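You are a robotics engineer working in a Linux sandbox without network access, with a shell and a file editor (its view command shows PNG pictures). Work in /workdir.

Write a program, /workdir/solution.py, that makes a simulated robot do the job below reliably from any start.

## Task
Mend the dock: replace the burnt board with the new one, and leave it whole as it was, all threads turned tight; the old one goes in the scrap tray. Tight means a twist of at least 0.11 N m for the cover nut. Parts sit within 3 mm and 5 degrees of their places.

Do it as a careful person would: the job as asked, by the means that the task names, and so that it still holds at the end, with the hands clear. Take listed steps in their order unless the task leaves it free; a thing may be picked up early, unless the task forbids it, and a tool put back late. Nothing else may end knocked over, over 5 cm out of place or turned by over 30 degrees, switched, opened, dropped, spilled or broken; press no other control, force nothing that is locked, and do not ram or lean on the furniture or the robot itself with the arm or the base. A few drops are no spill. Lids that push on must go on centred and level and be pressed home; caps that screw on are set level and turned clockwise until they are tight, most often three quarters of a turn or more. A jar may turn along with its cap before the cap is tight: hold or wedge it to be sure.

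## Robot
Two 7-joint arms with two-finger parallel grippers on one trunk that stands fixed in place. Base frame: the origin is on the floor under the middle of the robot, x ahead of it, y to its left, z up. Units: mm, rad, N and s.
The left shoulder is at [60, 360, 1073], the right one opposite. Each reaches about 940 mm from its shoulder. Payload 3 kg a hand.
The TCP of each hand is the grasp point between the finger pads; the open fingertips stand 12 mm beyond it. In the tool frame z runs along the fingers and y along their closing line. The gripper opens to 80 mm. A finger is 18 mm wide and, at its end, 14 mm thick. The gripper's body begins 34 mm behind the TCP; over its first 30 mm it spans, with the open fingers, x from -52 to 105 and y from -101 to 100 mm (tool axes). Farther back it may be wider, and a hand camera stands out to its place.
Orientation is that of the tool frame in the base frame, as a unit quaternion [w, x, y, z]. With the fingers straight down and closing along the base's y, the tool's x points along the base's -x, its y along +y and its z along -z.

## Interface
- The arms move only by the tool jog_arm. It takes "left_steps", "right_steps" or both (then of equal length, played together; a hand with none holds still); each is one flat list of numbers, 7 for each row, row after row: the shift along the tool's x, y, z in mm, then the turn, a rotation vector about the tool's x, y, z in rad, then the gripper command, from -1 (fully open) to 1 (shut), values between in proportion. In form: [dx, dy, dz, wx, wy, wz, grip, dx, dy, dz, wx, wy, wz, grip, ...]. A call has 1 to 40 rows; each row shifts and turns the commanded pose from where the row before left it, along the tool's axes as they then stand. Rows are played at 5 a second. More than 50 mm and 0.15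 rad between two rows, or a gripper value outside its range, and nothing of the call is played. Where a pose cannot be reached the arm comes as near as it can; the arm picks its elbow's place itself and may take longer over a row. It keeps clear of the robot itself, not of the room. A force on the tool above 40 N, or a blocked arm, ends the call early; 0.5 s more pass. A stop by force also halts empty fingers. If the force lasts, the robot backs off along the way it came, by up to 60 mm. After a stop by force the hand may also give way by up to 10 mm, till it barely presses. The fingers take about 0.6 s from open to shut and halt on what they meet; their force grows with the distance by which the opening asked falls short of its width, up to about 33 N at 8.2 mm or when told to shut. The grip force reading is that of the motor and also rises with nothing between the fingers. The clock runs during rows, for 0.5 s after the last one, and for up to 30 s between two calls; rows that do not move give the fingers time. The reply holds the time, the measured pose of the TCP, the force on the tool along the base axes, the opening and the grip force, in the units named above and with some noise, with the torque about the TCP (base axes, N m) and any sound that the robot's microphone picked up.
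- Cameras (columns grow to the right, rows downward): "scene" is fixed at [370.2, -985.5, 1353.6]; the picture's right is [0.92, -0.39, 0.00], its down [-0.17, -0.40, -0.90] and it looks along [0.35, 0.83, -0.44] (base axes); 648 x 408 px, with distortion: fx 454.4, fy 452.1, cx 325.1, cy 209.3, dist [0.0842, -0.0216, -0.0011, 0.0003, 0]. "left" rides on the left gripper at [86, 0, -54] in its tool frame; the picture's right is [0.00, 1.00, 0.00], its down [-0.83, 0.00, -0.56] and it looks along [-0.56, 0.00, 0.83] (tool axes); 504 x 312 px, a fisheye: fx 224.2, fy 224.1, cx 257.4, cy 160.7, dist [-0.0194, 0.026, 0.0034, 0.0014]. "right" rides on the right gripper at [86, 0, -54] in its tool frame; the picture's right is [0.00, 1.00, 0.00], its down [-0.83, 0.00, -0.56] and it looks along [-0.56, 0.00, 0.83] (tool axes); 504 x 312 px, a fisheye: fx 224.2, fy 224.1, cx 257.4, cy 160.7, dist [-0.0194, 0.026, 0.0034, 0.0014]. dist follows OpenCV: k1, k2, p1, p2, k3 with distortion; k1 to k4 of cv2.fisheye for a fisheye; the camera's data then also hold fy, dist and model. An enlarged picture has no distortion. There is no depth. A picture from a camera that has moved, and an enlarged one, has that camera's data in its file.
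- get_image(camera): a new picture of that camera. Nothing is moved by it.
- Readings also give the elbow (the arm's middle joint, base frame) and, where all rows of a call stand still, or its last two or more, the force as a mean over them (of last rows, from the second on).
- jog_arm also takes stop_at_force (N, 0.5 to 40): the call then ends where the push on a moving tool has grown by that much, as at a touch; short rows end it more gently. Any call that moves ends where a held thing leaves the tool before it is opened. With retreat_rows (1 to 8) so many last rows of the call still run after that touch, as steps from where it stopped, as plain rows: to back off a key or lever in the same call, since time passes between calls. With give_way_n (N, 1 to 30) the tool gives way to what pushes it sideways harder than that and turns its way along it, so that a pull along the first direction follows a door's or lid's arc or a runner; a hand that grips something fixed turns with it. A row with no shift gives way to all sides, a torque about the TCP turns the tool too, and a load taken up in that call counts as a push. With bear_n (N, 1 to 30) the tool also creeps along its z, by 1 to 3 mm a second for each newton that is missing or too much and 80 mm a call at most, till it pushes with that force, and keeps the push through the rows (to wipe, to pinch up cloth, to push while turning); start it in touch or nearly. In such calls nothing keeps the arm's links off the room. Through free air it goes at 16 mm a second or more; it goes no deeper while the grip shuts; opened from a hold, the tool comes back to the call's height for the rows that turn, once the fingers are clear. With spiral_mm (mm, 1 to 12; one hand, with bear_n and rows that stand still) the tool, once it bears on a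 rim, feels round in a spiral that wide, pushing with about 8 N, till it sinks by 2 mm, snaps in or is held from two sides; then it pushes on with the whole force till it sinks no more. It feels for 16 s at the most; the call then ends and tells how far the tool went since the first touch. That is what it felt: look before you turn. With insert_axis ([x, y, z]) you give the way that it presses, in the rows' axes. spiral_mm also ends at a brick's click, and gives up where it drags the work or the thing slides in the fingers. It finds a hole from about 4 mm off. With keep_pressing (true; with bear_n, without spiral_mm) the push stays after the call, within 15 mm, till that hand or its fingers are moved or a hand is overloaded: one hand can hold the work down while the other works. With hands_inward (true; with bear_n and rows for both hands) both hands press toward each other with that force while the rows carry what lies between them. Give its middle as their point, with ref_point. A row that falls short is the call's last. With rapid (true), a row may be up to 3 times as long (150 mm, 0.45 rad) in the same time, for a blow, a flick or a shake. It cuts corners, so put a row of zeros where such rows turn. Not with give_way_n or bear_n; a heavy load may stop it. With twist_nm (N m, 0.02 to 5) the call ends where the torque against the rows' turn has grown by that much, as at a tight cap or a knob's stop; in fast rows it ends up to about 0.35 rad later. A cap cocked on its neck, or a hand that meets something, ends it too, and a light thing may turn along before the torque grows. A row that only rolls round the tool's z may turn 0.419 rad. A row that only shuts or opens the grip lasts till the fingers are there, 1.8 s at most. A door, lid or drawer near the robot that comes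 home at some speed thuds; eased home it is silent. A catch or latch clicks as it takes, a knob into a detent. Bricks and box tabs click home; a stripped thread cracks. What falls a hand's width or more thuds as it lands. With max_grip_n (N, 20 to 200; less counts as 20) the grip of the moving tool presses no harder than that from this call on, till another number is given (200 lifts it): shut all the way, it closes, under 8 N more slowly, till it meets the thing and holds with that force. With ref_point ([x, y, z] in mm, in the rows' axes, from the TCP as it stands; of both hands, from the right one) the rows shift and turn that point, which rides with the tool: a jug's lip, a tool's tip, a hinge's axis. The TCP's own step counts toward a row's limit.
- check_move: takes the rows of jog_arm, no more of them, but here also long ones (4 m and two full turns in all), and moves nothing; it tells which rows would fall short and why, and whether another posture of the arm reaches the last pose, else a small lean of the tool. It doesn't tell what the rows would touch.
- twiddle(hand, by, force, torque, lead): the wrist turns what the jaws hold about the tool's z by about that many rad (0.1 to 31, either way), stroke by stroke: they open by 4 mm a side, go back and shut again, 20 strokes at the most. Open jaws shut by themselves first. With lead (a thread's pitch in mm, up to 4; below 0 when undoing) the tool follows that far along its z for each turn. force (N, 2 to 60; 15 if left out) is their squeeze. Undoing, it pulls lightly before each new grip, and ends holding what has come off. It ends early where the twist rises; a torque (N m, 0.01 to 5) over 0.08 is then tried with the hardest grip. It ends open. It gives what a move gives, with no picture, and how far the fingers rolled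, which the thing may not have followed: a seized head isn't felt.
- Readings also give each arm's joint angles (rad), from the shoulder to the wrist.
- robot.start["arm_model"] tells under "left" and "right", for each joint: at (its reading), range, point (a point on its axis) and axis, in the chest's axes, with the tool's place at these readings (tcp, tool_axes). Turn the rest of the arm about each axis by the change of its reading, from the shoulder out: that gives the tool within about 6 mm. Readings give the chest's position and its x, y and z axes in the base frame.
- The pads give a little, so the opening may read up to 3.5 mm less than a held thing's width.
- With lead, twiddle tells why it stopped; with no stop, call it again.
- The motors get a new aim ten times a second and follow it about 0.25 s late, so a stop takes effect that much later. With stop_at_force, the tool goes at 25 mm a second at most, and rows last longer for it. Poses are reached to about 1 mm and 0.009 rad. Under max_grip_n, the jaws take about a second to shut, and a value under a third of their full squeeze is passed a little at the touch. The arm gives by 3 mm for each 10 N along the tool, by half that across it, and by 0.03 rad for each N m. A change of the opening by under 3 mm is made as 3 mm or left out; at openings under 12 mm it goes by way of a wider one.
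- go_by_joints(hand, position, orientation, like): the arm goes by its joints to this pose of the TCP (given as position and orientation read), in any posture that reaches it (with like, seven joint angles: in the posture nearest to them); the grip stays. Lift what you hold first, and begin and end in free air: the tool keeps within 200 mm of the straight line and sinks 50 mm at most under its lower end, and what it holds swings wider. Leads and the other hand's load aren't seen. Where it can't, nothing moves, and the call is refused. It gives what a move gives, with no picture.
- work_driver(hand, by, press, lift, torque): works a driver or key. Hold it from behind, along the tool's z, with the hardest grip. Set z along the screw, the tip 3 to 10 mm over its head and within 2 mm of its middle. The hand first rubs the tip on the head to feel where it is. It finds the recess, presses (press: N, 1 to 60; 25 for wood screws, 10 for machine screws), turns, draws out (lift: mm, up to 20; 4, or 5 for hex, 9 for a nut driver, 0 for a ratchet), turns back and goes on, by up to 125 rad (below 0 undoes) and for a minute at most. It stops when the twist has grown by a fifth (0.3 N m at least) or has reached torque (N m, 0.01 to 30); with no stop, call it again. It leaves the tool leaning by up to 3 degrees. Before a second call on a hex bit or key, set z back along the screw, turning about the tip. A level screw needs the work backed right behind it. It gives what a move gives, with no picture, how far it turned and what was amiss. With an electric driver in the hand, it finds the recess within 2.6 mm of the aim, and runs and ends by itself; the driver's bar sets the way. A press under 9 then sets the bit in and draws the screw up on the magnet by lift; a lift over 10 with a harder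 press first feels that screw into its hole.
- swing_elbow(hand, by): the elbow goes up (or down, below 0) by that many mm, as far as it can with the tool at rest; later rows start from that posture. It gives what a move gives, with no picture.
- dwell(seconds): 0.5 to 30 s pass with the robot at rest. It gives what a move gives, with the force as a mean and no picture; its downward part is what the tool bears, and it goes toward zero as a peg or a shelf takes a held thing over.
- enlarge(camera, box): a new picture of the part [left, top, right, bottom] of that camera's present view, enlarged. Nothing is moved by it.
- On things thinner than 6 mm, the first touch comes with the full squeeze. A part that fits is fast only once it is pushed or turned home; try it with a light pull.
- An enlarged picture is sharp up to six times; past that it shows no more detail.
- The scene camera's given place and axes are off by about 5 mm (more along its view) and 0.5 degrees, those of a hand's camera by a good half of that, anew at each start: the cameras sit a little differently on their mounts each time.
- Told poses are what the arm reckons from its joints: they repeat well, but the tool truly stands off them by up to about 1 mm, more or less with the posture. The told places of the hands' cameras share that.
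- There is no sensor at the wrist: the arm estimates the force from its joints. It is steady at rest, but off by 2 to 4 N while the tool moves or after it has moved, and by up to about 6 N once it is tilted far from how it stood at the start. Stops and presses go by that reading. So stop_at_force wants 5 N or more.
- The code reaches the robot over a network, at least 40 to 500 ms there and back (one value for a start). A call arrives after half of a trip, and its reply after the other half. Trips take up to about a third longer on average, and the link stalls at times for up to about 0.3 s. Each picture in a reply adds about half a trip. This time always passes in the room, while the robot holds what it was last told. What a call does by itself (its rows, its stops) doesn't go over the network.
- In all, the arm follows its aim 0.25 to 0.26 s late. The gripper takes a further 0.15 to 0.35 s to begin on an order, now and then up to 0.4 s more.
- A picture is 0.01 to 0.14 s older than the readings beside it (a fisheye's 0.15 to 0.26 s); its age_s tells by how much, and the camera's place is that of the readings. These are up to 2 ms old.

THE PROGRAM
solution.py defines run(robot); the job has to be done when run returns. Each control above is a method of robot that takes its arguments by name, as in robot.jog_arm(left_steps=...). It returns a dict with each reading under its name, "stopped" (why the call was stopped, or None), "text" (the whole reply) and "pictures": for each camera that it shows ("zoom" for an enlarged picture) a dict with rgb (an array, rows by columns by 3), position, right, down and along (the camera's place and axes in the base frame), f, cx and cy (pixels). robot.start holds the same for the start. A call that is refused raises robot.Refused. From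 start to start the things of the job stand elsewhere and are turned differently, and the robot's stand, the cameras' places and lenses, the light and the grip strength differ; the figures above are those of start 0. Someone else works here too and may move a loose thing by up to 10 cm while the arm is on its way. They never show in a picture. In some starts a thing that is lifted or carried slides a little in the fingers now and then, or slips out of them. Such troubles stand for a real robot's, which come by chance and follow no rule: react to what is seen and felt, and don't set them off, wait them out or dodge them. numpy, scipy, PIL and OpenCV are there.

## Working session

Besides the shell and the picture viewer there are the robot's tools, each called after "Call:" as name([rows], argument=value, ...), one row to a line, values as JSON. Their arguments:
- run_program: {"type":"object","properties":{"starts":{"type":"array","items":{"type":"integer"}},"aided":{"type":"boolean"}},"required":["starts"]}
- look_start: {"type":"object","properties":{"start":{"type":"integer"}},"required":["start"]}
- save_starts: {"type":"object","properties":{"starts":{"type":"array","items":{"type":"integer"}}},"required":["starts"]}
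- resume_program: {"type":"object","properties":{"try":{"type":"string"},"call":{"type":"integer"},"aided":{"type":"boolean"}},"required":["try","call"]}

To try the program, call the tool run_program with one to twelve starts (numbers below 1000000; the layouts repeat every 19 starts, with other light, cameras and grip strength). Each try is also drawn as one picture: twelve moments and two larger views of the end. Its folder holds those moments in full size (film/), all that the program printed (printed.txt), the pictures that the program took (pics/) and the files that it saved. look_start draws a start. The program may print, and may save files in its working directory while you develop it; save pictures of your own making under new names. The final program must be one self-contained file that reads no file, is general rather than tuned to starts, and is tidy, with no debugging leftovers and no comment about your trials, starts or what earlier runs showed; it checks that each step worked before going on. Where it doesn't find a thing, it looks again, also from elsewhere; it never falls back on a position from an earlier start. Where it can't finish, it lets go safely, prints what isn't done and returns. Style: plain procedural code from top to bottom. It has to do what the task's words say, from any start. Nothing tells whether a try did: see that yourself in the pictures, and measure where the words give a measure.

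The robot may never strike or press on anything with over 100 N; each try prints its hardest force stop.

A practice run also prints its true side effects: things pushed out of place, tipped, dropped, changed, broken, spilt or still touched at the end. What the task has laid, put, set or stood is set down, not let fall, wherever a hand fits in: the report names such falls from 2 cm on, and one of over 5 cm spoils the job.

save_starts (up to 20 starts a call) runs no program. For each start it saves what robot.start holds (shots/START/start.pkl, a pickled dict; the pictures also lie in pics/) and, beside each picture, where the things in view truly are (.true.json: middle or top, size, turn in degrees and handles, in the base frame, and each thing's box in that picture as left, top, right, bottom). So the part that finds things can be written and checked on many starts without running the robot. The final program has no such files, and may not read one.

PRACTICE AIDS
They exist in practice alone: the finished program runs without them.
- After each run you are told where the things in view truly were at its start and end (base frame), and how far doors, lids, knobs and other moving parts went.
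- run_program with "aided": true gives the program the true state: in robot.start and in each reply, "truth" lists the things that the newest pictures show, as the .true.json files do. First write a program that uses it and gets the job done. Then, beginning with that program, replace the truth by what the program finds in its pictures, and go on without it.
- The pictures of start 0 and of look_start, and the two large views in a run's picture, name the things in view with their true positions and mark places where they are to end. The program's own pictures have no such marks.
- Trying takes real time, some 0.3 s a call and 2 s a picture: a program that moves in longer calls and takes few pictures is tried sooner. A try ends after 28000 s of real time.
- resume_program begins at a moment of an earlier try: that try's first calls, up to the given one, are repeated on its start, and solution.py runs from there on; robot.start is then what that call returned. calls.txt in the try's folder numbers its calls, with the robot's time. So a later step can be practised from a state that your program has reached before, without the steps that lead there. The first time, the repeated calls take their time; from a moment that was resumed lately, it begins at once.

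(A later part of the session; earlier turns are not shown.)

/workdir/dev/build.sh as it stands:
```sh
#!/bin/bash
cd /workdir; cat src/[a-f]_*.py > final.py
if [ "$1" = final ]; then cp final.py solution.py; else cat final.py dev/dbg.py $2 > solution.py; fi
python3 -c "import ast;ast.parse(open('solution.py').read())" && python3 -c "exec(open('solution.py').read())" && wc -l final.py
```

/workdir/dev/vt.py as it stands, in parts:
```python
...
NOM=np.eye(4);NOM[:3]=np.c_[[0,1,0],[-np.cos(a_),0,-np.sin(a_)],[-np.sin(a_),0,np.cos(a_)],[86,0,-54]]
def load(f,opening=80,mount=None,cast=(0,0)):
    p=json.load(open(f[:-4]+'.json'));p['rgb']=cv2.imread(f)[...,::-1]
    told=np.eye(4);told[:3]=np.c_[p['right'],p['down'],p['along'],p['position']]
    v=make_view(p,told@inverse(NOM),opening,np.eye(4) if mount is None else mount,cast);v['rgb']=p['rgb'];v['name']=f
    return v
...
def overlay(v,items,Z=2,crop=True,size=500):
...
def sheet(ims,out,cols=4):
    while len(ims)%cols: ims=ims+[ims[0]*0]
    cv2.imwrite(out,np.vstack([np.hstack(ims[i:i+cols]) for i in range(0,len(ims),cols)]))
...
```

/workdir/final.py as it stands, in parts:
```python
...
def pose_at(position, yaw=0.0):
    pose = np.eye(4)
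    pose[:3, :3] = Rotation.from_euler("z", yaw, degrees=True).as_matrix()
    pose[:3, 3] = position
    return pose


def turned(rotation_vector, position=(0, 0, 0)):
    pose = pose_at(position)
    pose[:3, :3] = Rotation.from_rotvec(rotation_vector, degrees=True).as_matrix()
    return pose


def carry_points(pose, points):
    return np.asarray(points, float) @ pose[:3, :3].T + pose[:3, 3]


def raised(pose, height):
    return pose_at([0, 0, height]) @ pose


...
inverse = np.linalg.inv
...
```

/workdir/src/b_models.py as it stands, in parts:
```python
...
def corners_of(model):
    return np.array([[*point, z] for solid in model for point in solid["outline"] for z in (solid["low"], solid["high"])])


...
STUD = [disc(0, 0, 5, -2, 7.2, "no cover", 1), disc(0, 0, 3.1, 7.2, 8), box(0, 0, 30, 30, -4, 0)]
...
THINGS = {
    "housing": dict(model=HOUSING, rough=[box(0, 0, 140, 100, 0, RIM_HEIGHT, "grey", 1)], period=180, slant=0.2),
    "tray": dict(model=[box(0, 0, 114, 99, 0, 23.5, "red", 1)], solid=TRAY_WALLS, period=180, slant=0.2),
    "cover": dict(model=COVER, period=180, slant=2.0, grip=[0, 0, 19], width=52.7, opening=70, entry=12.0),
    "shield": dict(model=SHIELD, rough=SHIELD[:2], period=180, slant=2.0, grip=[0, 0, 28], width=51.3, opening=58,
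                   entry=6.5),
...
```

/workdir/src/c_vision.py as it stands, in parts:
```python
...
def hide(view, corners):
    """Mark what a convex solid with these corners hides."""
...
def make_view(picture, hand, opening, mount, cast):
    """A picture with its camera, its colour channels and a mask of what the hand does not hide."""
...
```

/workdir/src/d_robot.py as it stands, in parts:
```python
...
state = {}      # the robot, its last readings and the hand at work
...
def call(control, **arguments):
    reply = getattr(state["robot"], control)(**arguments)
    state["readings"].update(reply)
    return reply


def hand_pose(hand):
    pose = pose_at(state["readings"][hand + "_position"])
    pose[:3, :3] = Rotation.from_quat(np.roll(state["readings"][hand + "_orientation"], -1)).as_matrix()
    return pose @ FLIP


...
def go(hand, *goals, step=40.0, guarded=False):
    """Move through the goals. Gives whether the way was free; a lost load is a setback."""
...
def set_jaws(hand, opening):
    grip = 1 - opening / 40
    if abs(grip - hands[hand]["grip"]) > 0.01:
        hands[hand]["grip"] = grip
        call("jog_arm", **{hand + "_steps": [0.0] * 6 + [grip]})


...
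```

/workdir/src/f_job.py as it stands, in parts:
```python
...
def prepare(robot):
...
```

```bash
cd /workdir && cat > dev/lg.sh <<'EOF'
#!/bin/bash
# lg.sh RUN [from_time] [to_time]
awk -v a=${2:-0} -v b=${3:-99999} '{t=$1+0; if (t>0) last=t; if (last>=a && last<=b) print}' runs/$1/log.txt | sed -e 's/stopped in row [0-9]* ([a-z]* hand): the force on the tool changed by as much as was asked; the commanded pose now lies on the row.s line, as far along as the tool got \[\]/touch/' -e 's/stopped in row [0-9]* ([a-z]* hand): //' -e 's/; the commanded pose is now the measured one \[\]//' | cut -c1-170
EOF
chmod +x dev/lg.sh; dev/lg.sh 014_start1 520; echo; dev/lg.sh 014_start10 760 900; echo; dev/lg.sh 014_start15 0 100
```

```text
 522.0       stop: touch 713.00 471.00 875.70 y-94.94 t0.00 52.7 F [-1.1, -1.3, 2.2]
 523.5       stop: touch 713.20 470.90 875.60 y-94.94 t0.11 52.7 F [-1.1, -0.7, 0.9]
 523.5    lower left [713.20 470.99 869.10 y-94.84 t0.00] -> 6.50
 527.5     fit v28 cover 713.49 471.18 849.98 y-94.85 t0.33 s0.97
 527.5 set_aside -> True
 527.5 > set_aside shield
 532.2    fit v29 housing 653.41 141.71 858.82 y-94.96 t0.35 s0.96
 532.2  > move_to_spot shield ..
 541.2   choose_spot left shield 0 .. <lambda> -> [575.41 453.71 850.82 y-94.96 t0.00]
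 541.2   > take left shield 0
 546.5      fit v32 shield 653.85 141.99 863.68 y-94.74 t0.56 s0.88
 553.2    lower left [653.91 142.26 891.68 y-94.74 t0.00] -> 0.02
 556.6   > set_down left [575.41 453.71 850.82 y-94.96 t0.00]
 559.3      stop: the held thing left the tool 619.10 280.00 921.60 y-94.78 t0.16 0.0 F [-0.1, -1.5, 0.7]
Setback: the shield slipped out of the fingers.
 559.3 > put_back left
 559.3 > set_aside shield
 562.0    fit v33 housing 653.13 141.55 858.54 y-94.95 t0.37 s0.95
 562.0  > move_to_spot shield ..
 571.7   choose_spot left shield 0 .. <lambda> -> [575.13 453.55 850.54 y-94.95 t0.00]
 571.7   > take left shield 0
 576.7      fit v36 shield 622.40 291.47 858.64 y-89.80 t1.20 s0.11
 576.7    > search left shield [619.06 279.53 858.82]
 582.6       fit v38 shield 553.65 263.91 861.36 y87.76 t4.35 s0.34
 582.6       fit v39 shield 544.80 272.63 861.19 y177.16 t4.10 s0.23
 582.6       fit v40 shield 543.58 272.50 862.73 y-2.63 t3.07 s0.24
 582.6       fit v41 shield 553.67 263.89 861.27 y87.75 t4.18 s0.35
 582.6       fit v42 shield 539.19 272.02 897.20 y87.23 t1.77 s0.25
 591.0       fit v44 shield 554.01 263.39 859.87 y87.40 t0.51 s0.36
 591.0       fit v45 shield 568.25 295.46 892.75 y87.79 t1.95 s0.25
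 591.0       fit v46 shield 553.70 263.14 859.36 y87.39 t0.57 s0.35
 591.0       fit v47 shield 558.32 264.58 848.43 y177.18 t0.96 s0.23
 591.0       fit v48 shield 558.51 264.73 848.74 y-2.86 t0.84 s0.24
 599.7       fit v50 shield 554.88 263.11 858.88 y87.78 t1.80 s0.37
 599.7       fit v51 shield 548.10 270.53 894.71 y86.64 t5.63 s0.24
 599.7       fit v52 shield 546.59 273.76 853.20 y177.94 t1.19 s0.22
 599.7       fit v53 shield 554.84 263.34 858.97 y87.76 t1.61 s0.37
 599.7       fit v54 shield 545.98 253.33 852.93 y177.53 t0.67 s0.23
 607.2       fit v56 shield 553.38 263.05 859.61 y87.69 t0.29 s0.34
 607.2       fit v57 shield 548.22 256.61 867.79 y88.13 t6.55 s0.27
 607.2       fit v58 shield 553.41 263.04 859.56 y87.71 t0.31 s0.34
 607.2       fit v59 shield 553.46 263.13 859.35 y87.70 t0.36 s0.34
 607.2       fit v60 shield 539.38 239.48 893.24 y88.46 t1.91 s0.24
 616.2       fit v62 shield 553.96 264.22 859.42 y87.74 t0.39 s0.35
 616.2       fit v63 shield 553.88 264.42 859.65 y87.74 t0.33 s0.35
 616.2       fit v64 shield 543.63 276.97 864.40 y178.51 t2.81 s0.22
 616.2       fit v65 shield 562.61 277.35 866.26 y-1.68 t2.89 s0.20
 616.2       fit v66 shield 546.74 270.45 855.20 y176.96 t2.36 s0.22
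 625.6       fit v68 shield 872.36 56.31 888.17 y92.79 t5.81 s0.38
 625.6       fit v69 shield 672.23 183.36 849.69 y175.12 t2.78 s0.27
 625.6       fit v70 shield 908.31 140.18 863.06 y92.70 t3.31 s0.20
 625.6       fit v71 shield 672.20 187.99 871.61 y176.18 t5.51 s0.24
 625.6       fit v72 shield 896.74 27.46 866.95 y2.53 t6.46 s0.26
Stopped: the shield was not found. Not done: lift off the shield; scrap the burnt board; fit the new board; put back the shield; put back the cover; tighten the left nut;
 625.6 > put_back left
 625.6 > park left

 760.5 > fit cover
 765.2    fit v65 housing 627.23 67.27 859.06 y-87.86 t0.34 s0.94
 765.2  way_to cover <lambda> -> (left, 0)
 765.2  > take left cover 0
 769.9     fit v66 cover 681.59 378.36 850.50 y-87.72 t0.29 s0.91
 776.7   lower left [681.59 378.46 869.50 y-87.72 t0.00] -> 0.30
 780.4  > fit_in_dock left cover
 786.9     fit v67 cover 629.91 21.85 918.58 y-87.73 t0.29 s0.82
 786.9   hold -0.29 -0.68 18.73 y-0.00 t0.45 change [ 0.31  0.69  0.58  0.05 -0.16  0.  ]
 786.9     fit v68 housing 627.03 67.26 858.89 y-87.89 t0.40 s0.47
 786.9     fit v68 housing 647.80 79.60 860.99 y2.06 t0.34 s0.40
Setback: the dock was not where it had been seen.
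 786.9 > put_back left
 786.9  > set_down left [681.59 378.36 850.50 y-87.72 t0.00]
 797.2      stop: touch 682.10 377.80 870.00 y-87.89 t0.26 52.5 F [2.6, 1.8, -0.7]
 797.2   lower left [680.90 378.62 869.22 y-87.72 t0.45] -> 0.78
 799.9 > fit cover
 804.5    fit v69 housing 627.04 67.07 858.78 y-87.90 t0.32 s0.94
 804.5  way_to cover <lambda> -> (left, 0)
 804.5  > take left cover 0
 809.2     fit v70 cover 681.99 378.06 850.31 y-87.82 t0.31 s0.92
 816.1   lower left [681.97 378.16 869.31 y-87.82 t0.00] -> 0.19
 819.9  > fit_in_dock left cover
 821.1     stop: the held thing left the tool 673.90 332.20 898.80 y-87.73 t0.26 41.3 F [1.1, 0.5, -0.7]
Setback: the cover slipped out of the fingers.
 821.1 > put_back left
 821.1 > fit cover
 825.4    fit v71 housing 627.39 67.16 859.15 y-87.88 t0.35 s0.94
 825.4  way_to cover <lambda> -> (left, 0)
 825.4  > take left cover 0
 831.1     fit v72 cover 678.81 330.42 863.52 y-87.29 t3.15 s0.18
 831.1     fit v72 cover 684.20 348.82 850.79 y92.37 t2.38 s0.50
 831.1     fit v72 cover 657.90 364.87 859.52 y2.63 t0.32 s0.49
 831.1     fit v72 cover 684.13 348.36 850.67 y92.35 t2.10 s0.51
 833.2     fit v73 cover 683.20 361.44 852.09 y-85.69 t7.55 s0.39
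 833.2     fit v73 cover 682.34 377.64 850.13 y92.33 t0.22 s0.94
 833.2     fit v73 cover 683.06 361.54 850.23 y92.34 t0.33 s0.61
 833.2     fit v73 cover 679.31 368.29 846.83 y56.54 t4.11 s0.16
 835.4     fit v74 cover 682.56 377.73 850.36 y-87.66 t0.29 s0.93
 842.2   lower left [682.53 377.82 869.36 y-87.66 t0.00] -> -0.36
 845.8  > fit_in_dock left cover
 852.2     fit v75 cover 628.68 23.27 918.74 y-88.04 t0.77 s0.81
 852.2   hold -0.15 -0.32 18.67 y0.14 t0.47 change [-0.11  0.37 -0.03  0.15 -0.09 -0.14]
 852.2     fit v76 housing 626.87 67.13 858.73 y-87.88 t0.42 s0.47
 852.2     fit v76 housing 627.66 59.54 858.64 y92.61 t0.65 s0.37
 852.2     fit v76 housing 647.43 79.49 860.48 y2.04 t0.24 s0.32
 852.2     fit v76 housing 610.09 80.34 852.12 y3.07 t0.53 s0.29
Setback: the dock was not where it had been seen.
 852.2 > put_back left
 852.2  > set_down left [682.56 377.73 850.36 y-87.66 t0.00]
 863.2      stop: touch 683.10 378.10 869.10 y-87.49 t0.26 52.5 F [2.3, -0.2, -0.3]
 863.2   lower left [682.23 377.87 869.03 y-87.51 t0.47] -> 0.07
 865.9 > fit cover
 870.5    fit v77 housing 627.15 67.43 858.78 y-87.89 t0.37 s0.94
 870.5  way_to cover <lambda> -> (left, 0)
 870.5  > take left cover 0
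 875.2     fit v78 cover 683.89 377.77 850.78 y-87.60 t0.32 s0.93
 882.0   lower left [683.88 377.87 869.78 y-87.60 t0.00] -> -0.28
 885.7  > fit_in_dock left cover
 892.1     fit v79 cover 628.49 22.81 918.87 y-88.19 t0.49 s0.80
 892.1   hold 0.34 -0.32 18.93 y0.14 t0.49 change [-0.33  0.4   0.09  0.22 -0.04 -0.14]
 892.1     fit v80 housing 626.81 67.42 858.64 y-87.86 t0.38 s0.46
 892.1     fit v80 housing 627.44 59.48 858.63 y92.44 t0.60 s0.39
 892.1     fit v80 housing 647.33 79.92 859.97 y2.68 t0.68 s0.35
 892.1     fit v80 housing 607.80 79.66 855.43 y1.81 t0.48 s0.40
Setback: the dock was not where it had been seen.
 892.1 > put_back left
 892.1  > set_down left [683.89 377.77 850.78 y-87.60 t0.00]

   0.0 > park right
   3.1 > find_dock left
   5.4    fit v1 cover 780.06 -38.57 889.25 y87.98 t0.51 s0.75
   5.4 > park left
  14.2 > calibrate right
  19.9    fit v2 cover 778.28 -40.22 892.27 y-88.57 t4.17 s0.56
  19.9    fit v2 cover 779.01 -30.83 889.88 y88.38 t0.23 s0.96
  19.9    fit v2 cover 779.51 -14.91 890.09 y88.28 t0.68 s0.55
  19.9    fit v2 cover 778.58 -46.90 890.16 y88.36 t0.51 s0.53
  25.1    fit v3 cover 774.92 -32.79 890.05 y-91.54 t0.19 s0.75
  28.7    fit v4 cover 776.81 -30.93 889.82 y-91.55 t0.34 s0.93
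  33.6    fit v5 cover 780.79 -32.85 890.05 y-91.58 t0.44 s0.82
  37.1    fit v6 cover 780.30 -35.18 889.98 y-91.52 t0.35 s0.83
  37.1  solve_mount .. .. -> ([777.88 -33.55 891.28 y-91.55 t0.03], [0.21 -2.39 -2.69 y-0.01 t0.27], 0.16)
  37.1  raise_camera right 0.00 -> None
  37.1 > feel_height right
  43.9    fit v7 cover 777.84 -33.37 891.32 y-91.59 t0.15 s0.95
  51.5     stop: touch 777.60 -32.30 908.90 y88.38 t0.16 69.9 F [0.4, 0.0, 3.4]
  53.6     stop: touch 777.40 -32.40 908.90 y88.38 t0.00 69.9 F [0.3, 1.0, 3.5]
  53.6  lower right [777.79 -33.29 893.32 y88.41 t0.00] -> 15.58
  55.1  raise_camera right 1.58 -> None
  55.1 > search right tray [ 777.79 -153.29  857.9 ]
  60.4    fit v9 tray 752.38 -224.65 856.50 y89.67 t0.74 s0.82
  60.4 > park right
  70.7 > calibrate left
  76.2    fit v10 cover 775.49 -35.97 890.72 y-91.88 t0.21 s0.81
  81.1    fit v11 cover 780.83 -36.43 890.53 y-92.03 t0.47 s0.76
  84.5    fit v12 cover 778.10 -37.19 890.57 y-92.02 t0.30 s0.77
  89.4    fit v13 cover 775.06 -32.99 890.77 y-92.00 t0.24 s0.97
  92.9    fit v14 cover 777.19 -30.85 890.76 y-91.93 t0.27 s0.85
  92.9  solve_mount .. .. -> ([778.46 -33.91 891.46 y-91.93 t0.05], [3.33 -1.03 -1.18 y-0.08 t0.23], 0.16)
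  92.9  raise_camera left 1.44 -> None
  92.9 > search left new board [777.79 106.71 857.9 ]
  99.8    fit v16 new board 702.46 139.02 858.30 y99.93 t0.41 s0.93
  99.8 > unscrew left nut
```

```bash
cd /workdir && cat dev/vt.py; ls runs/014_start1 runs/014_start1/pics | head -30; tail -30 runs/014_start1/calls.txt | cut -c1-200
```

```text
import sys,json,time,glob,os,pickle
for f in ('a_head','b_models','c_vision'): exec(open(f'/workdir/src/{f}.py').read())
np.set_printoptions(precision=2,suppress=True,linewidth=200)
a_=np.radians(34.26)
NOM=np.eye(4);NOM[:3]=np.c_[[0,1,0],[-np.cos(a_),0,-np.sin(a_)],[-np.sin(a_),0,np.cos(a_)],[86,0,-54]]
def load(f,opening=80,mount=None,cast=(0,0)):
    p=json.load(open(f[:-4]+'.json'));p['rgb']=cv2.imread(f)[...,::-1]
    told=np.eye(4);told[:3]=np.c_[p['right'],p['down'],p['along'],p['position']]
    v=make_view(p,told@inverse(NOM),opening,np.eye(4) if mount is None else mount,cast);v['rgb']=p['rgb'];v['name']=f
    return v
def P1(n): return glob.glob(f'/workdir/runs/0*_start1/pics/{n:03d}_[zl]*.png')[0]
def show(pose): 
    return '%.2f %.2f %.2f yaw %.2f tilt %.2f'%(*pose[:3,3],yaw_of(pose),tilt_of(pose))
def overlay(v,items,Z=2,crop=True,size=500):
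    im=v['rgb'][...,::-1].astype(np.float32);im=255*(im/255)**0.7
    im[v['seen']<1]*=[1,0.6,1]
    im=cv2.resize(im.astype(np.uint8),None,fx=Z,fy=Z,interpolation=cv2.INTER_CUBIC);al=[]
    for model,pose in items:
        pts=edge_samples(model,eye_in(v,pose))[0];px=(to_pixels(v,carry_points(pose,pts))+0.5)*Z-0.5;al.append(px)
        for q in px: cv2.circle(im,(int(q[0]*16),int(q[1]*16)),20,(0,0,255),-1,cv2.LINE_AA,4)
    if crop and al:
        al=np.concatenate(al);lo=np.maximum(al.min(0)-25,0);hi=np.minimum(al.max(0)+25,im.shape[1::-1]);c=(lo+hi)/2;r=max((hi-lo).max()/2,20)
        M=np.array([[size/2/r,0,size/2-c[0]*size/2/r],[0,size/2/r,size/2-c[1]*size/2/r]]);im=cv2.warpAffine(im,M,(size,size),flags=cv2.INTER_AREA)
    cv2.putText(im,v['name'].split('/')[-3][-7:]+'/'+v['name'].split('/')[-1][:-4],(3,14),0,0.45,(0,255,255),1)
    return im
def sheet(ims,out,cols=4):
    while len(ims)%cols: ims=ims+[ims[0]*0]
    cv2.imwrite(out,np.vstack([np.hstack(ims[i:i+cols]) for i in range(0,len(ims),cols)]))
def ortho(v,pose,z,span,res=10,gam=0.7):
    sx,sy=span
    X,Y=np.meshgrid(np.arange(-sx*res,sx*res+1)/res,np.arange(sy*res,-sy*res-1,-1)/res)
    px=to_pixels(v,carry_points(pose,np.stack([X,Y,X*0+z],-1)))
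    im=cv2.remap(v['rgb'][...,::-1].copy(),px.astype(np.float32),None,cv2.INTER_CUBIC)
    im=(255*(im/255.)**gam).astype(np.uint8)
    for x in range(-(sx//5)*5,sx+1,5):
        for y in range(-(sy//5)*5,sy+1,5):
            cv2.circle(im,(int((x+sx)*res),int((sy-y)*res)),2 if x%10==0 and y%10==0 else 1,(0,0,255) if x and y else (255,255,0),-1)
    return im
def resid(vs,model,poses):
    out={}
    for v,pose in zip(vs,poses):
        m=match_edges(v,model,pose,1.2);e=-edge_errors([m],pose)
        for p,ee,t in zip(m['points'],e,m['trust']):
            if t<0.5: continue
            for k,s in enumerate(model):
                d=s['planes'][:-2,:3]@p-s['planes'][:-2,3]
                if s['weight'] and abs(d.max())<0.01 and s['low']-.001<=p[2]<=s['high']+.001:
                    n=s['normals'][d.argmax()];side=['+x','+y','-x','-y'][int(np.round(np.arctan2(n[1],n[0])/np.pi*2))%4]
                    lv='T' if abs(p[2]-s['high'])<.001 else 'B' if abs(p[2]-s['low'])<.001 else 'V'
                    out.setdefault((k if len(model)<30 or k<2 else 2,s['colour']),{}).setdefault(side+lv if lv!='V' else 'V',[]).append(ee)
    for k in sorted(out): print('  ',k,' '.join('%s %.2f(%d)'%(a,np.median(b),len(b)) for a,b in sorted(out[k].items())))
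runs/014_start1:
calls.txt
film
film.png
log.txt
meta.pkl
pics
printed.txt
solution.py

runs/014_start1/pics:
000_left.json
000_left.png
000_right.json
000_right.png
000_scene.json
000_scene.png
004_left.json
004_left.png
005_zoom.json
005_zoom.png
007_zoom.json
007_zoom.png
010_zoom.json
010_zoom.png
012_zoom.json
012_zoom.png
015_zoom.json
015_zoom.png
017_zoom.json
148 595.1 s enlarge
149 599.7 s jog_arm
150 599.8 s get_image
151 600.0 s enlarge
152 601.0 s enlarge
153 601.8 s enlarge
154 602.7 s enlarge
155 603.6 s enlarge
156 607.2 s jog_arm
157 607.3 s get_image
158 607.8 s enlarge
159 608.6 s enlarge
160 609.8 s enlarge
161 610.7 s enlarge
162 611.6 s enlarge
163 616.2 s jog_arm
164 616.2 s get_image
165 616.7 s enlarge
166 617.6 s enlarge
167 618.5 s enlarge
168 619.5 s enlarge
169 620.4 s enlarge
170 625.6 s jog_arm
171 625.6 s get_image
172 626.1 s enlarge
173 627.0 s enlarge
174 627.9 s enlarge
175 628.8 s enlarge
176 629.7 s enlarge
177 636.0 s jog_arm
```

View /workdir/runs/014_start1/film.png

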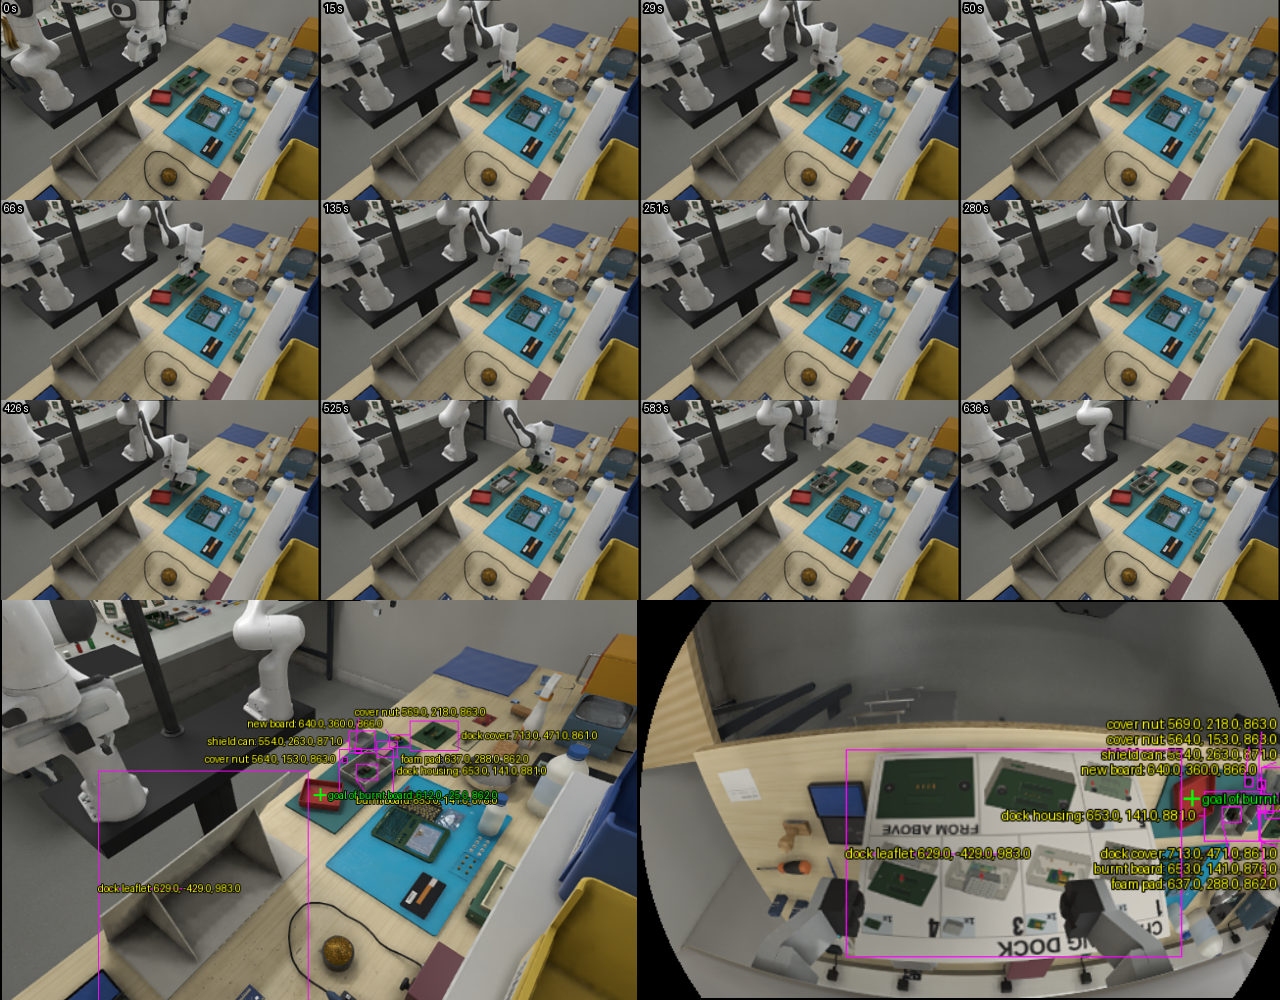

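View /workdir/runs/014_start1/pics/142_zoom.png

```text
The path /workdir/runs/014_start1/pics/142_zoom.png does not exist. Please provide a valid path.
```

```bash
cd /workdir && python3 - <<'EOF'
s=open('dev/vt.py').read()
s=s.replace("v=make_view(p,told@inverse(NOM),","v=make_view(p,told@inverse(NOM)@np.diag([-1.,1,-1,1]),")
s+='''
def runviews(run):
    d=f'/workdir/runs/{run}';meta=pickle.load(open(d+'/meta.pkl','rb'))
    fs=sorted(f for f in glob.glob(d+'/pics/*.png'))
    js={f:json.load(open(f[:-4]+'.json')) for f in fs}
    fs=[f for f in fs if not f.split('/')[-1].startswith('000_')]
    k=0
    for m in meta:
        while k<len(fs) and not (np.allclose(js[fs[k]]['position'],m['told'][:3,3],atol=0.06) and np.allclose(js[fs[k]]['along'],m['told'][:3,2],atol=2e-3)): k+=1
        m['file']=fs[k] if k<len(fs) else None;k+=1
    return meta
def mv(m):
    f=m['file'];p=json.load(open(f[:-4]+'.json'));p['rgb']=cv2.imread(f)[...,::-1]
    v=make_view(p,m['pose'],m['width'],m['mount'],m['cast']);v['rgb']=p['rgb'];v['name']=f[:-4]+' v%d.png'%m['n']
    return v
def masked(m):
    v=mv(m)
    if m['load']:
        for solid in THINGS[m['load']]['model'][:4]: v=hide(v,carry_points(m['pose']@m['hold'],corners_of([solid])*1.04))
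    return v
def model_of(name): return STUD if name=='stud' else THINGS[name]['model']
'''
open('dev/vt.py','w').write(s)
open('dev/sv.py','w').write('''# sv.py OUT run:n,n,... [run:n..]  -> sheet of views with their best fit
exec(open('/workdir/dev/vt.py').read())
ims=[];raw='raw' in sys.argv;size=480
for a in sys.argv[2:]:
    if ':' not in a: continue
    run,ns=a.split(':');meta=runviews(run)
    for n in map(int,ns.split(',')):
        m=meta[n];v=mv(m)
        it=[]
        if m['fits'] and not raw:
            b=max(m['fits'],key=lambda f:f['score']);it=[(model_of(b['name']),b['pose'])]
            if m['load'] and m['load']!=b['name'] and not('nut' in m['load'] and 'nut' in b['name']): v=masked(m)
        if raw: v['seen'][:]=1
        im=overlay(v,it,crop=False);s=min(640/im.shape[1],size/im.shape[0]);im=cv2.resize(im,None,fx=s,fy=s,interpolation=cv2.INTER_AREA)
        o=np.zeros((size,640,3),np.uint8);o[:im.shape[0],:im.shape[1]]=im[:size,:640];cv2.putText(o,run[-7:]+' v%d'%n,(5,size-8),0,0.6,(0,255,255),1);ims.append(o)
sheet(ims,sys.argv[1],min(3,len(ims)) if len(ims)!=4 else 2)
''')
EOF
mkdir -p /tmp/m; python3 dev/sv.py /tmp/m/a.png 014_start1:37,38,44 014_start3:68,69 014_start10:68
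```

```text
(no output)
```

View /tmp/m/a.png

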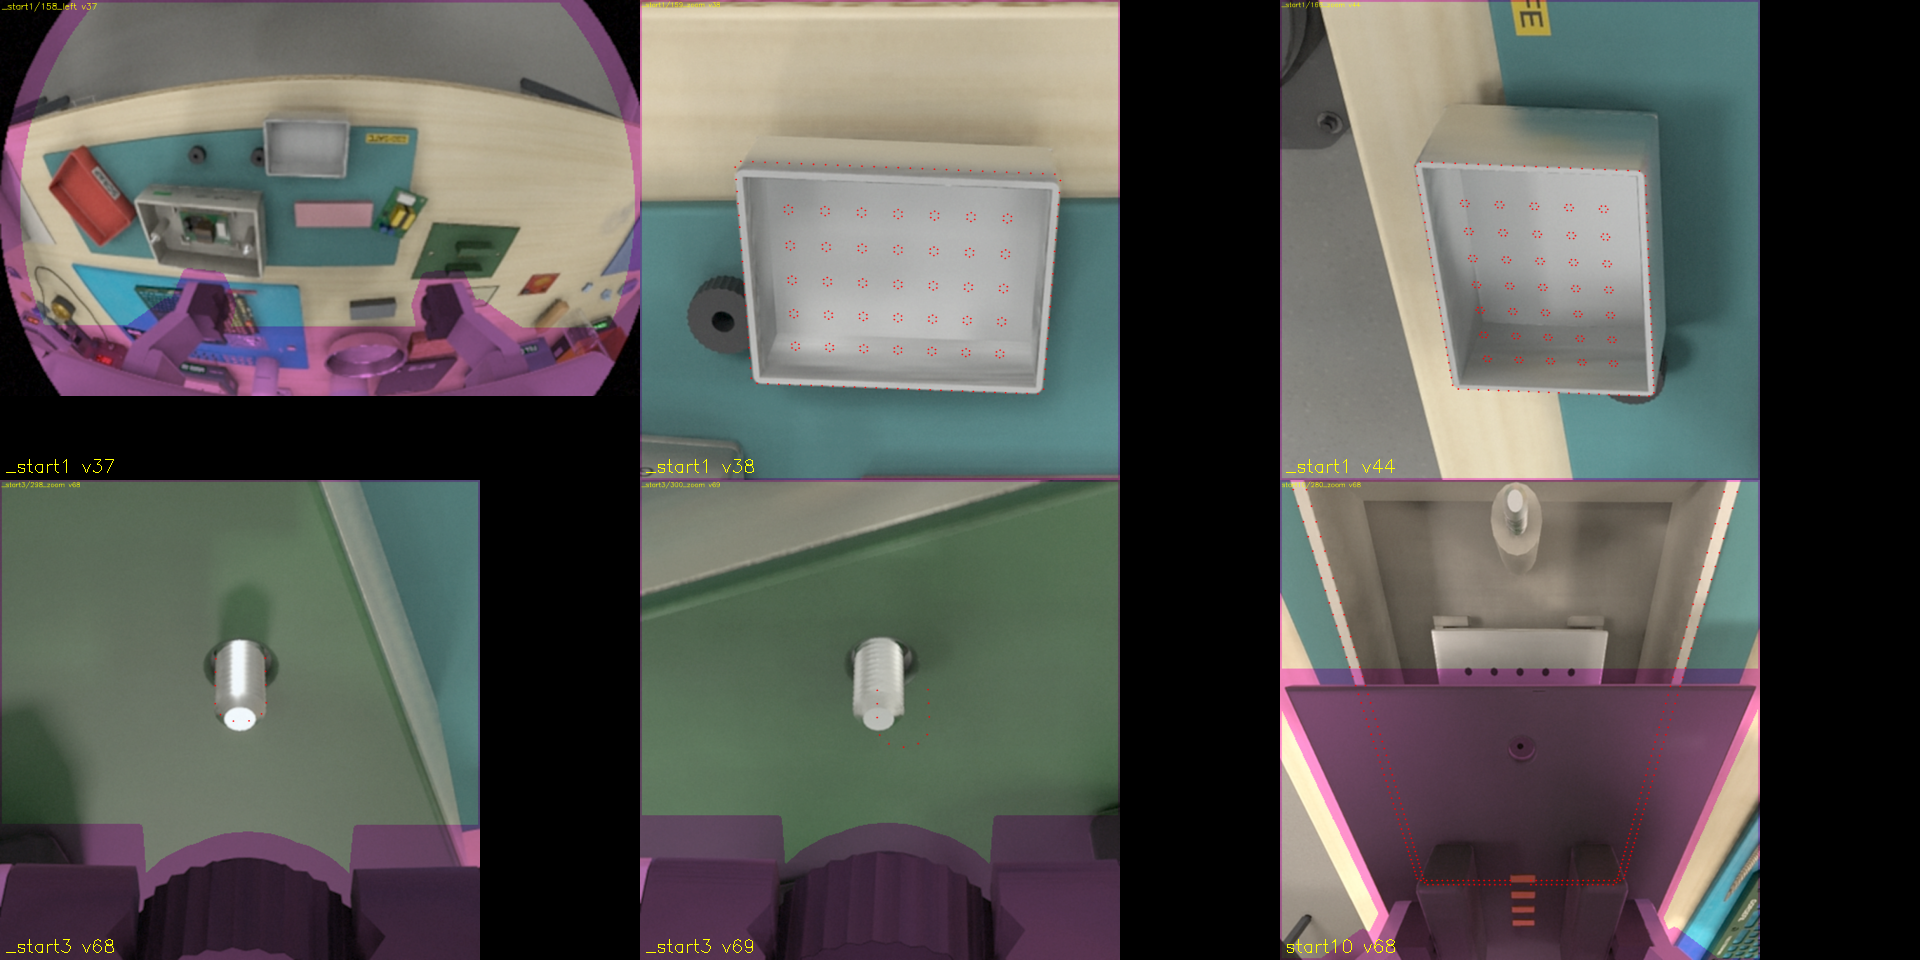

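```bash
cd /workdir && dev/lg.sh 014_start1 480 524 | tail -12; dev/lg.sh 014_start15 100 | cut -c1-150 | tail -42; python3 dev/sv.py /tmp/m/a.png raw 014_start1:25,26 014_start15:30,31 2>&1 | tail -1
```

```text
 485.2 unscrew -> True
 485.2 > set_aside cover
 488.6    fit v24 cover 653.29 141.42 893.37 y-94.84 t0.40 s0.97
 488.6  > move_to_spot cover ..
 498.0   choose_spot left cover 0 .. <lambda> -> [713.22 471.19 850.38 y-94.84 t0.00]
 498.0   > take left cover 0
 503.5      fit v27 cover 653.41 141.20 893.17 y-94.86 t0.34 s0.97
 509.7    lower left [653.49 141.27 912.17 y-94.86 t0.00] -> -0.27
 513.4   > set_down left [713.22 471.19 850.38 y-94.84 t0.00]
 522.0       stop: touch 713.00 471.00 875.70 y-94.94 t0.00 52.7 F [-1.1, -1.3, 2.2]
 523.5       stop: touch 713.20 470.90 875.60 y-94.94 t0.11 52.7 F [-1.1, -0.7, 0.9]
 523.5    lower left [713.20 470.99 869.10 y-94.84 t0.00] -> 6.50
 109.7  choose_spot left left nut 0 [ -25.13  -70.13 -115.13   19.87] -> [682.46 -27.91 857.90 y-25.13 t0.00]
 114.8    fit v19 cover 778.46 -33.78 893.00 y-91.88 t0.17 s0.92
 123.5     fit v20 left nut 779.77 21.06 896.16 y-91.88 t0.01 s0.98
 123.5     fit v21 left nut 780.11 22.36 896.69 y-91.88 t0.02 s0.94
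 123.5  measure_round left NUT [780.28 22.08 897.00 y-91.88 t0.00] 3.00 -> ([779.84 22.32 897.19 y-91.88 t0.00], 0.91)
 126.3  align 1 [ 0.06 -0.02 -0.09  0.01 -0.34  0.04]
 129.7  lower left [779.84 22.32 910.69 y-1.99 t0.00] -> 0.21
 203.6  twiddle -31 None -17.104 778.70 23.50 912.20 y78.97 t0.57 28.2
 278.1  twiddle -31 None -15.708 777.20 25.60 914.10 y79.86 t0.46 28.2
 309.4  twiddle -31 it has come off its thread and is still held -6.283 777.00 25.10 920.60 y79.77 t0.23 17.2
 311.1  > set_down left [682.46 -27.91 857.90 y-25.13 t0.00]
 320.6      stop: touch 682.40 -28.10 871.30 y-25.07 t0.11 17.2 F [0.8, 0.5, 1.7]
 320.6   lower left [682.46 -27.91 871.40 y-25.13 t0.00] -> -0.10
 325.1    fit v22 left nut 684.42 -28.66 856.61 y-25.07 t0.03 s0.99
 325.1 unscrew -> True
 325.1 > unscrew right nut
 325.1  > park left
 344.3  choose_spot right right nut 0 [ 20.65  65.65 110.65 -24.35] -> [688.45 -99.89 858.00 y20.65 t0.00]
 349.3    fit v25 cover 776.68 -30.87 892.67 y-90.27 t0.12 s0.98
 358.1     fit v26 left nut 776.72 -85.27 895.69 y-90.27 t0.02 s0.97
 358.1     fit v27 left nut 777.49 -86.83 895.99 y-90.27 t0.03 s0.89
 358.1  measure_round right NUT [776.37 -86.81 896.67 y-90.27 t0.00] 3.00 -> ([776.62 -86.74 896.92 y-90.27 t0.00], 0.86)
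 367.2  align 6 [ 0.8  -0.44 -0.02 -0.23 -0.    0.09]
 370.6  lower right [776.62 -86.74 910.42 y-1.92 t0.00] -> 0.18
 436.3  twiddle -31 None -16.581 776.40 -86.80 912.50 y-132.10 t0.62 28.2
 510.1  twiddle -31 None -15.708 775.80 -87.30 914.30 y-131.48 t0.92 28.1
 541.2  twiddle -31 it has come off its thread and is still held -6.283 775.50 -87.90 920.80 y-131.59 t0.98 17.2
 542.9  > set_down right [688.45 -99.89 858.00 y20.65 t0.00]
 554.7      stop: touch 688.60 -100.00 871.30 y20.51 t0.16 17.0 F [0.7, 0.9, 2.9]
 554.7   lower right [688.45 -99.89 871.50 y20.65 t0.00] -> -0.20
 559.5    fit v28 left nut 690.32 -99.88 856.43 y20.51 t0.01 s1.00
 559.5 unscrew -> True
 559.5 > set_aside cover
 563.7    fit v29 cover 776.38 -31.73 892.79 y-90.45 t0.20 s0.99
 563.7  > move_to_spot cover ..
Stopped: there is no free place for the cover. Not done: lift off the cover; lift off the shield; scrap the burnt board; fit the new board; put back t
 574.1 > put_back right
 574.1 > park right
```

View /tmp/m/a.png

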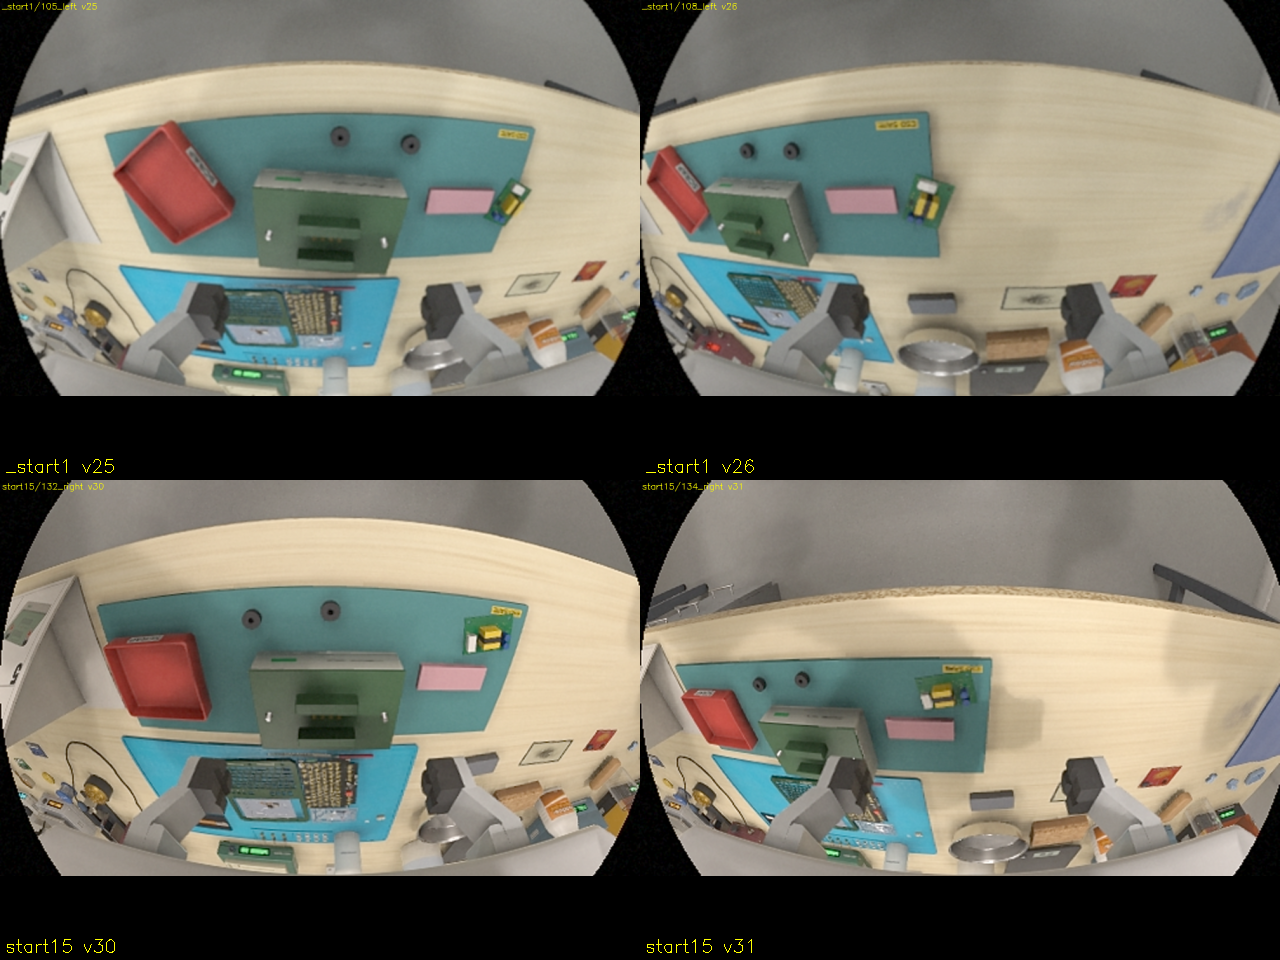

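```bash
cd /workdir && cat > dev/x_lean.py <<'EOF'
def run(robot):
    prepare(robot)
    h='left';set_jaws(h,30)
    for yaw,pitches in ((90,(0,-20,-30,-40,-50,30,45,55,65,75,85)),(-175,(0,30,45,55,65,75))):
        go(h,pose_at([620,520,1000],yaw))
        for p in pitches:
            a=np.radians(p)
            low=min(-12*np.cos(a)-9*abs(np.sin(a)),34*np.cos(a)-(52 if p>0 else 105)*abs(np.sin(a)))
            top=pose_at([620,520,850-low+40],yaw)@turned([0,p,0])
            go(h,raised(top,30));ok=go(h,top)
            zs=[]
            for k in range(3):
                go(h,raised(top,-110),step=4.0,guarded=True);zs.append(round(hand_pose(h)[2,3]-850,1))
                if len(zs)>1 and abs(zs[-1]-zs[-2])<0.7: break
            print(yaw,p,ok,'box %.1f'%-low,zs,np.round(state['readings']['left_joint angles'],2))
            if p in (65,-40): call('get_image',camera='scene')
            go(h,raised(top,30))
def _log(*a): pass
EOF
dev/build.sh dbg dev/x_lean.py
```

```text
1463 final.py
```

Call:
run_program(starts=[1])

```text
start 1: the program ran to its end; ended at 146 s after 97 calls; force stops 0; side effects: none; picture: runs/015_start1/film.png
truly, at the start (base frame, mm): dock housing middle [653.0, 141.0, 881.0], turned -95.0 degrees; new board middle [640.0, 360.0, 866.0], turned -21.0 degrees; dock cover middle [653.0, 141.0, 904.0], turned -95.0 degrees; cover nut middle [658.0, 197.0, 902.0], turned -95.0 degrees; cover nut middle [648.0, 85.0, 902.0], turned -95.0 degrees; scrap tray top [611.0, -26.0, 862.0], turned -152.0 degrees; foam pad middle [633.0, 287.0, 862.0], turned -90.0 degrees; scrap tray middle [611.0, -26.0, 870.0], turned -152.0 degrees; dock leaflet middle [629.0, -429.0, 983.0], turned -89.0 degrees; repair mat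 middle [634.0, 127.0, 854.0], turned -90.0 degrees; front panel middle [880.0, 17.0, 856.0], turned -86.0 degrees; needle file middle [781.0, 109.0, 855.0], turned -90.0 degrees
truly, at the end (base frame, mm): dock housing middle [653.0, 141.0, 881.0], turned -95.0 degrees; new board middle [640.0, 360.0, 866.0], turned -21.0 degrees; dock cover middle [653.0, 141.0, 904.0], turned -95.0 degrees; cover nut middle [658.0, 197.0, 902.0], turned -95.0 degrees; cover nut middle [648.0, 85.0, 902.0], turned -95.0 degrees; scrap tray top [611.0, -26.0, 862.0], turned -152.0 degrees; cover glass middle [820.0, 510.0, 851.0], turned -94.0 degrees; audio board middle [810.0, 670.0, 853.0], turned -96.0 degrees; foam pad middle [633.0, 287.0, 862.0], turned -90.0 degrees; printed spacer block middle [820.0, 350.0, 857.0], turned -85.0 degrees; sanding block middle [940.0, 490.0, 865.0], turned -86.0 degrees; scrap tray middle [611.0, -26.0, 870.0], turned -152.0 degrees; alcohol spray middle [970.0, 620.0, 962.0], turned -90.0 degrees; steel parts dish middle [950.0, 350.0, 871.0], turned -90.0 degrees; alcohol spray trigger middle [970.0, 651.0, 1030.0], turned to -0.0 degrees (shut 0.0, open 20.0); dock leaflet middle [629.0, -429.0, 983.0], turned -89.0 degrees
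truly, parts that move: alcohol spray trigger turns from 0 (shut) to 20 (open) degrees: -0 at the start, -0 to -0 on the way, -0 at the end
90 0 True box 12.0 [np.float64(12.3), np.float64(12.3)] [-0.22  0.41 -0.06  2.1   0.04  0.64  1.27]
90 -20 True box 14.4 [np.float64(14.5), np.float64(14.5)] [-0.02  0.4  -0.22  2.14 -0.48  0.59  1.76]
90 -30 True box 23.1 [np.float64(15.1), np.float64(15.2)] [ 0.08  0.42 -0.28  2.13 -0.71  0.64  1.98]
90 -40 True box 41.4 [np.float64(23.1), np.float64(22.2), np.float64(23.1)] [ 0.44  0.49 -0.62  2.14 -0.73  0.64  2.06]
90 -50 True box 58.6 [np.float64(41.7), np.float64(40.8), np.float64(40.8)] [ 0.82  0.66 -0.97  2.15 -0.58  0.63  2.02]
90 30 True box 14.9 [np.float64(15.0), np.float64(15.0)] [ 0.08  0.58 -0.54  1.89  0.84  1.16  0.65]
90 45 True box 14.8 [np.float64(14.9), np.float64(14.9)] [-0.09  0.66 -0.46  1.77  0.95  1.42  0.56]
90 55 True box 23.1 [np.float64(16.0), np.float64(15.9)] [-0.18  0.72 -0.4   1.7   1.    1.56  0.55]
90 65 True box 32.8 [np.float64(28.3), np.float64(28.0)] [-0.29  0.78 -0.34  1.62  1.05  1.73  0.55]
90 75 True box 41.4 [np.float64(38.8), np.float64(38.7)] [-0.38  0.84 -0.27  1.54  1.1   1.88  0.57]
90 85 True box 48.8 [np.float64(47.6), np.float64(47.5)] [-0.46  0.9  -0.21  1.48  1.15  2.    0.6 ]
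-175 0 True box 12.0 [np.float64(12.2), np.float64(12.2)] [-0.63  0.44  0.36  2.1  -0.25  0.65 -3.16]
-175 30 True box 14.9 [np.float64(14.9), np.float64(14.9)] [-0.65  0.41  0.31  2.4  -0.18 -0.16 -3.26]
-175 45 True box 14.8 [np.float64(14.9), np.float64(14.9)] [-0.73  0.53  0.39  2.46 -0.13 -0.57 -3.38]
-175 55 False box 23.1 [np.float64(83.3), np.float64(76.6), np.float64(69.3)] [-1.15  0.55  0.84  2.5   0.04 -0.57 -3.66]
-175 65 False box 32.8 [np.float64(75.2), np.float64(73.2), np.float64(70.0)] [-1.17  0.56  0.85  2.49 -0.01 -0.57 -3.65]
-175 75 False box 41.4 [np.float64(74.3), np.float64(72.3), np.float64(69.6)] [-1.21  0.6   0.86  2.48 -0.08 -0.57 -3.64]
```

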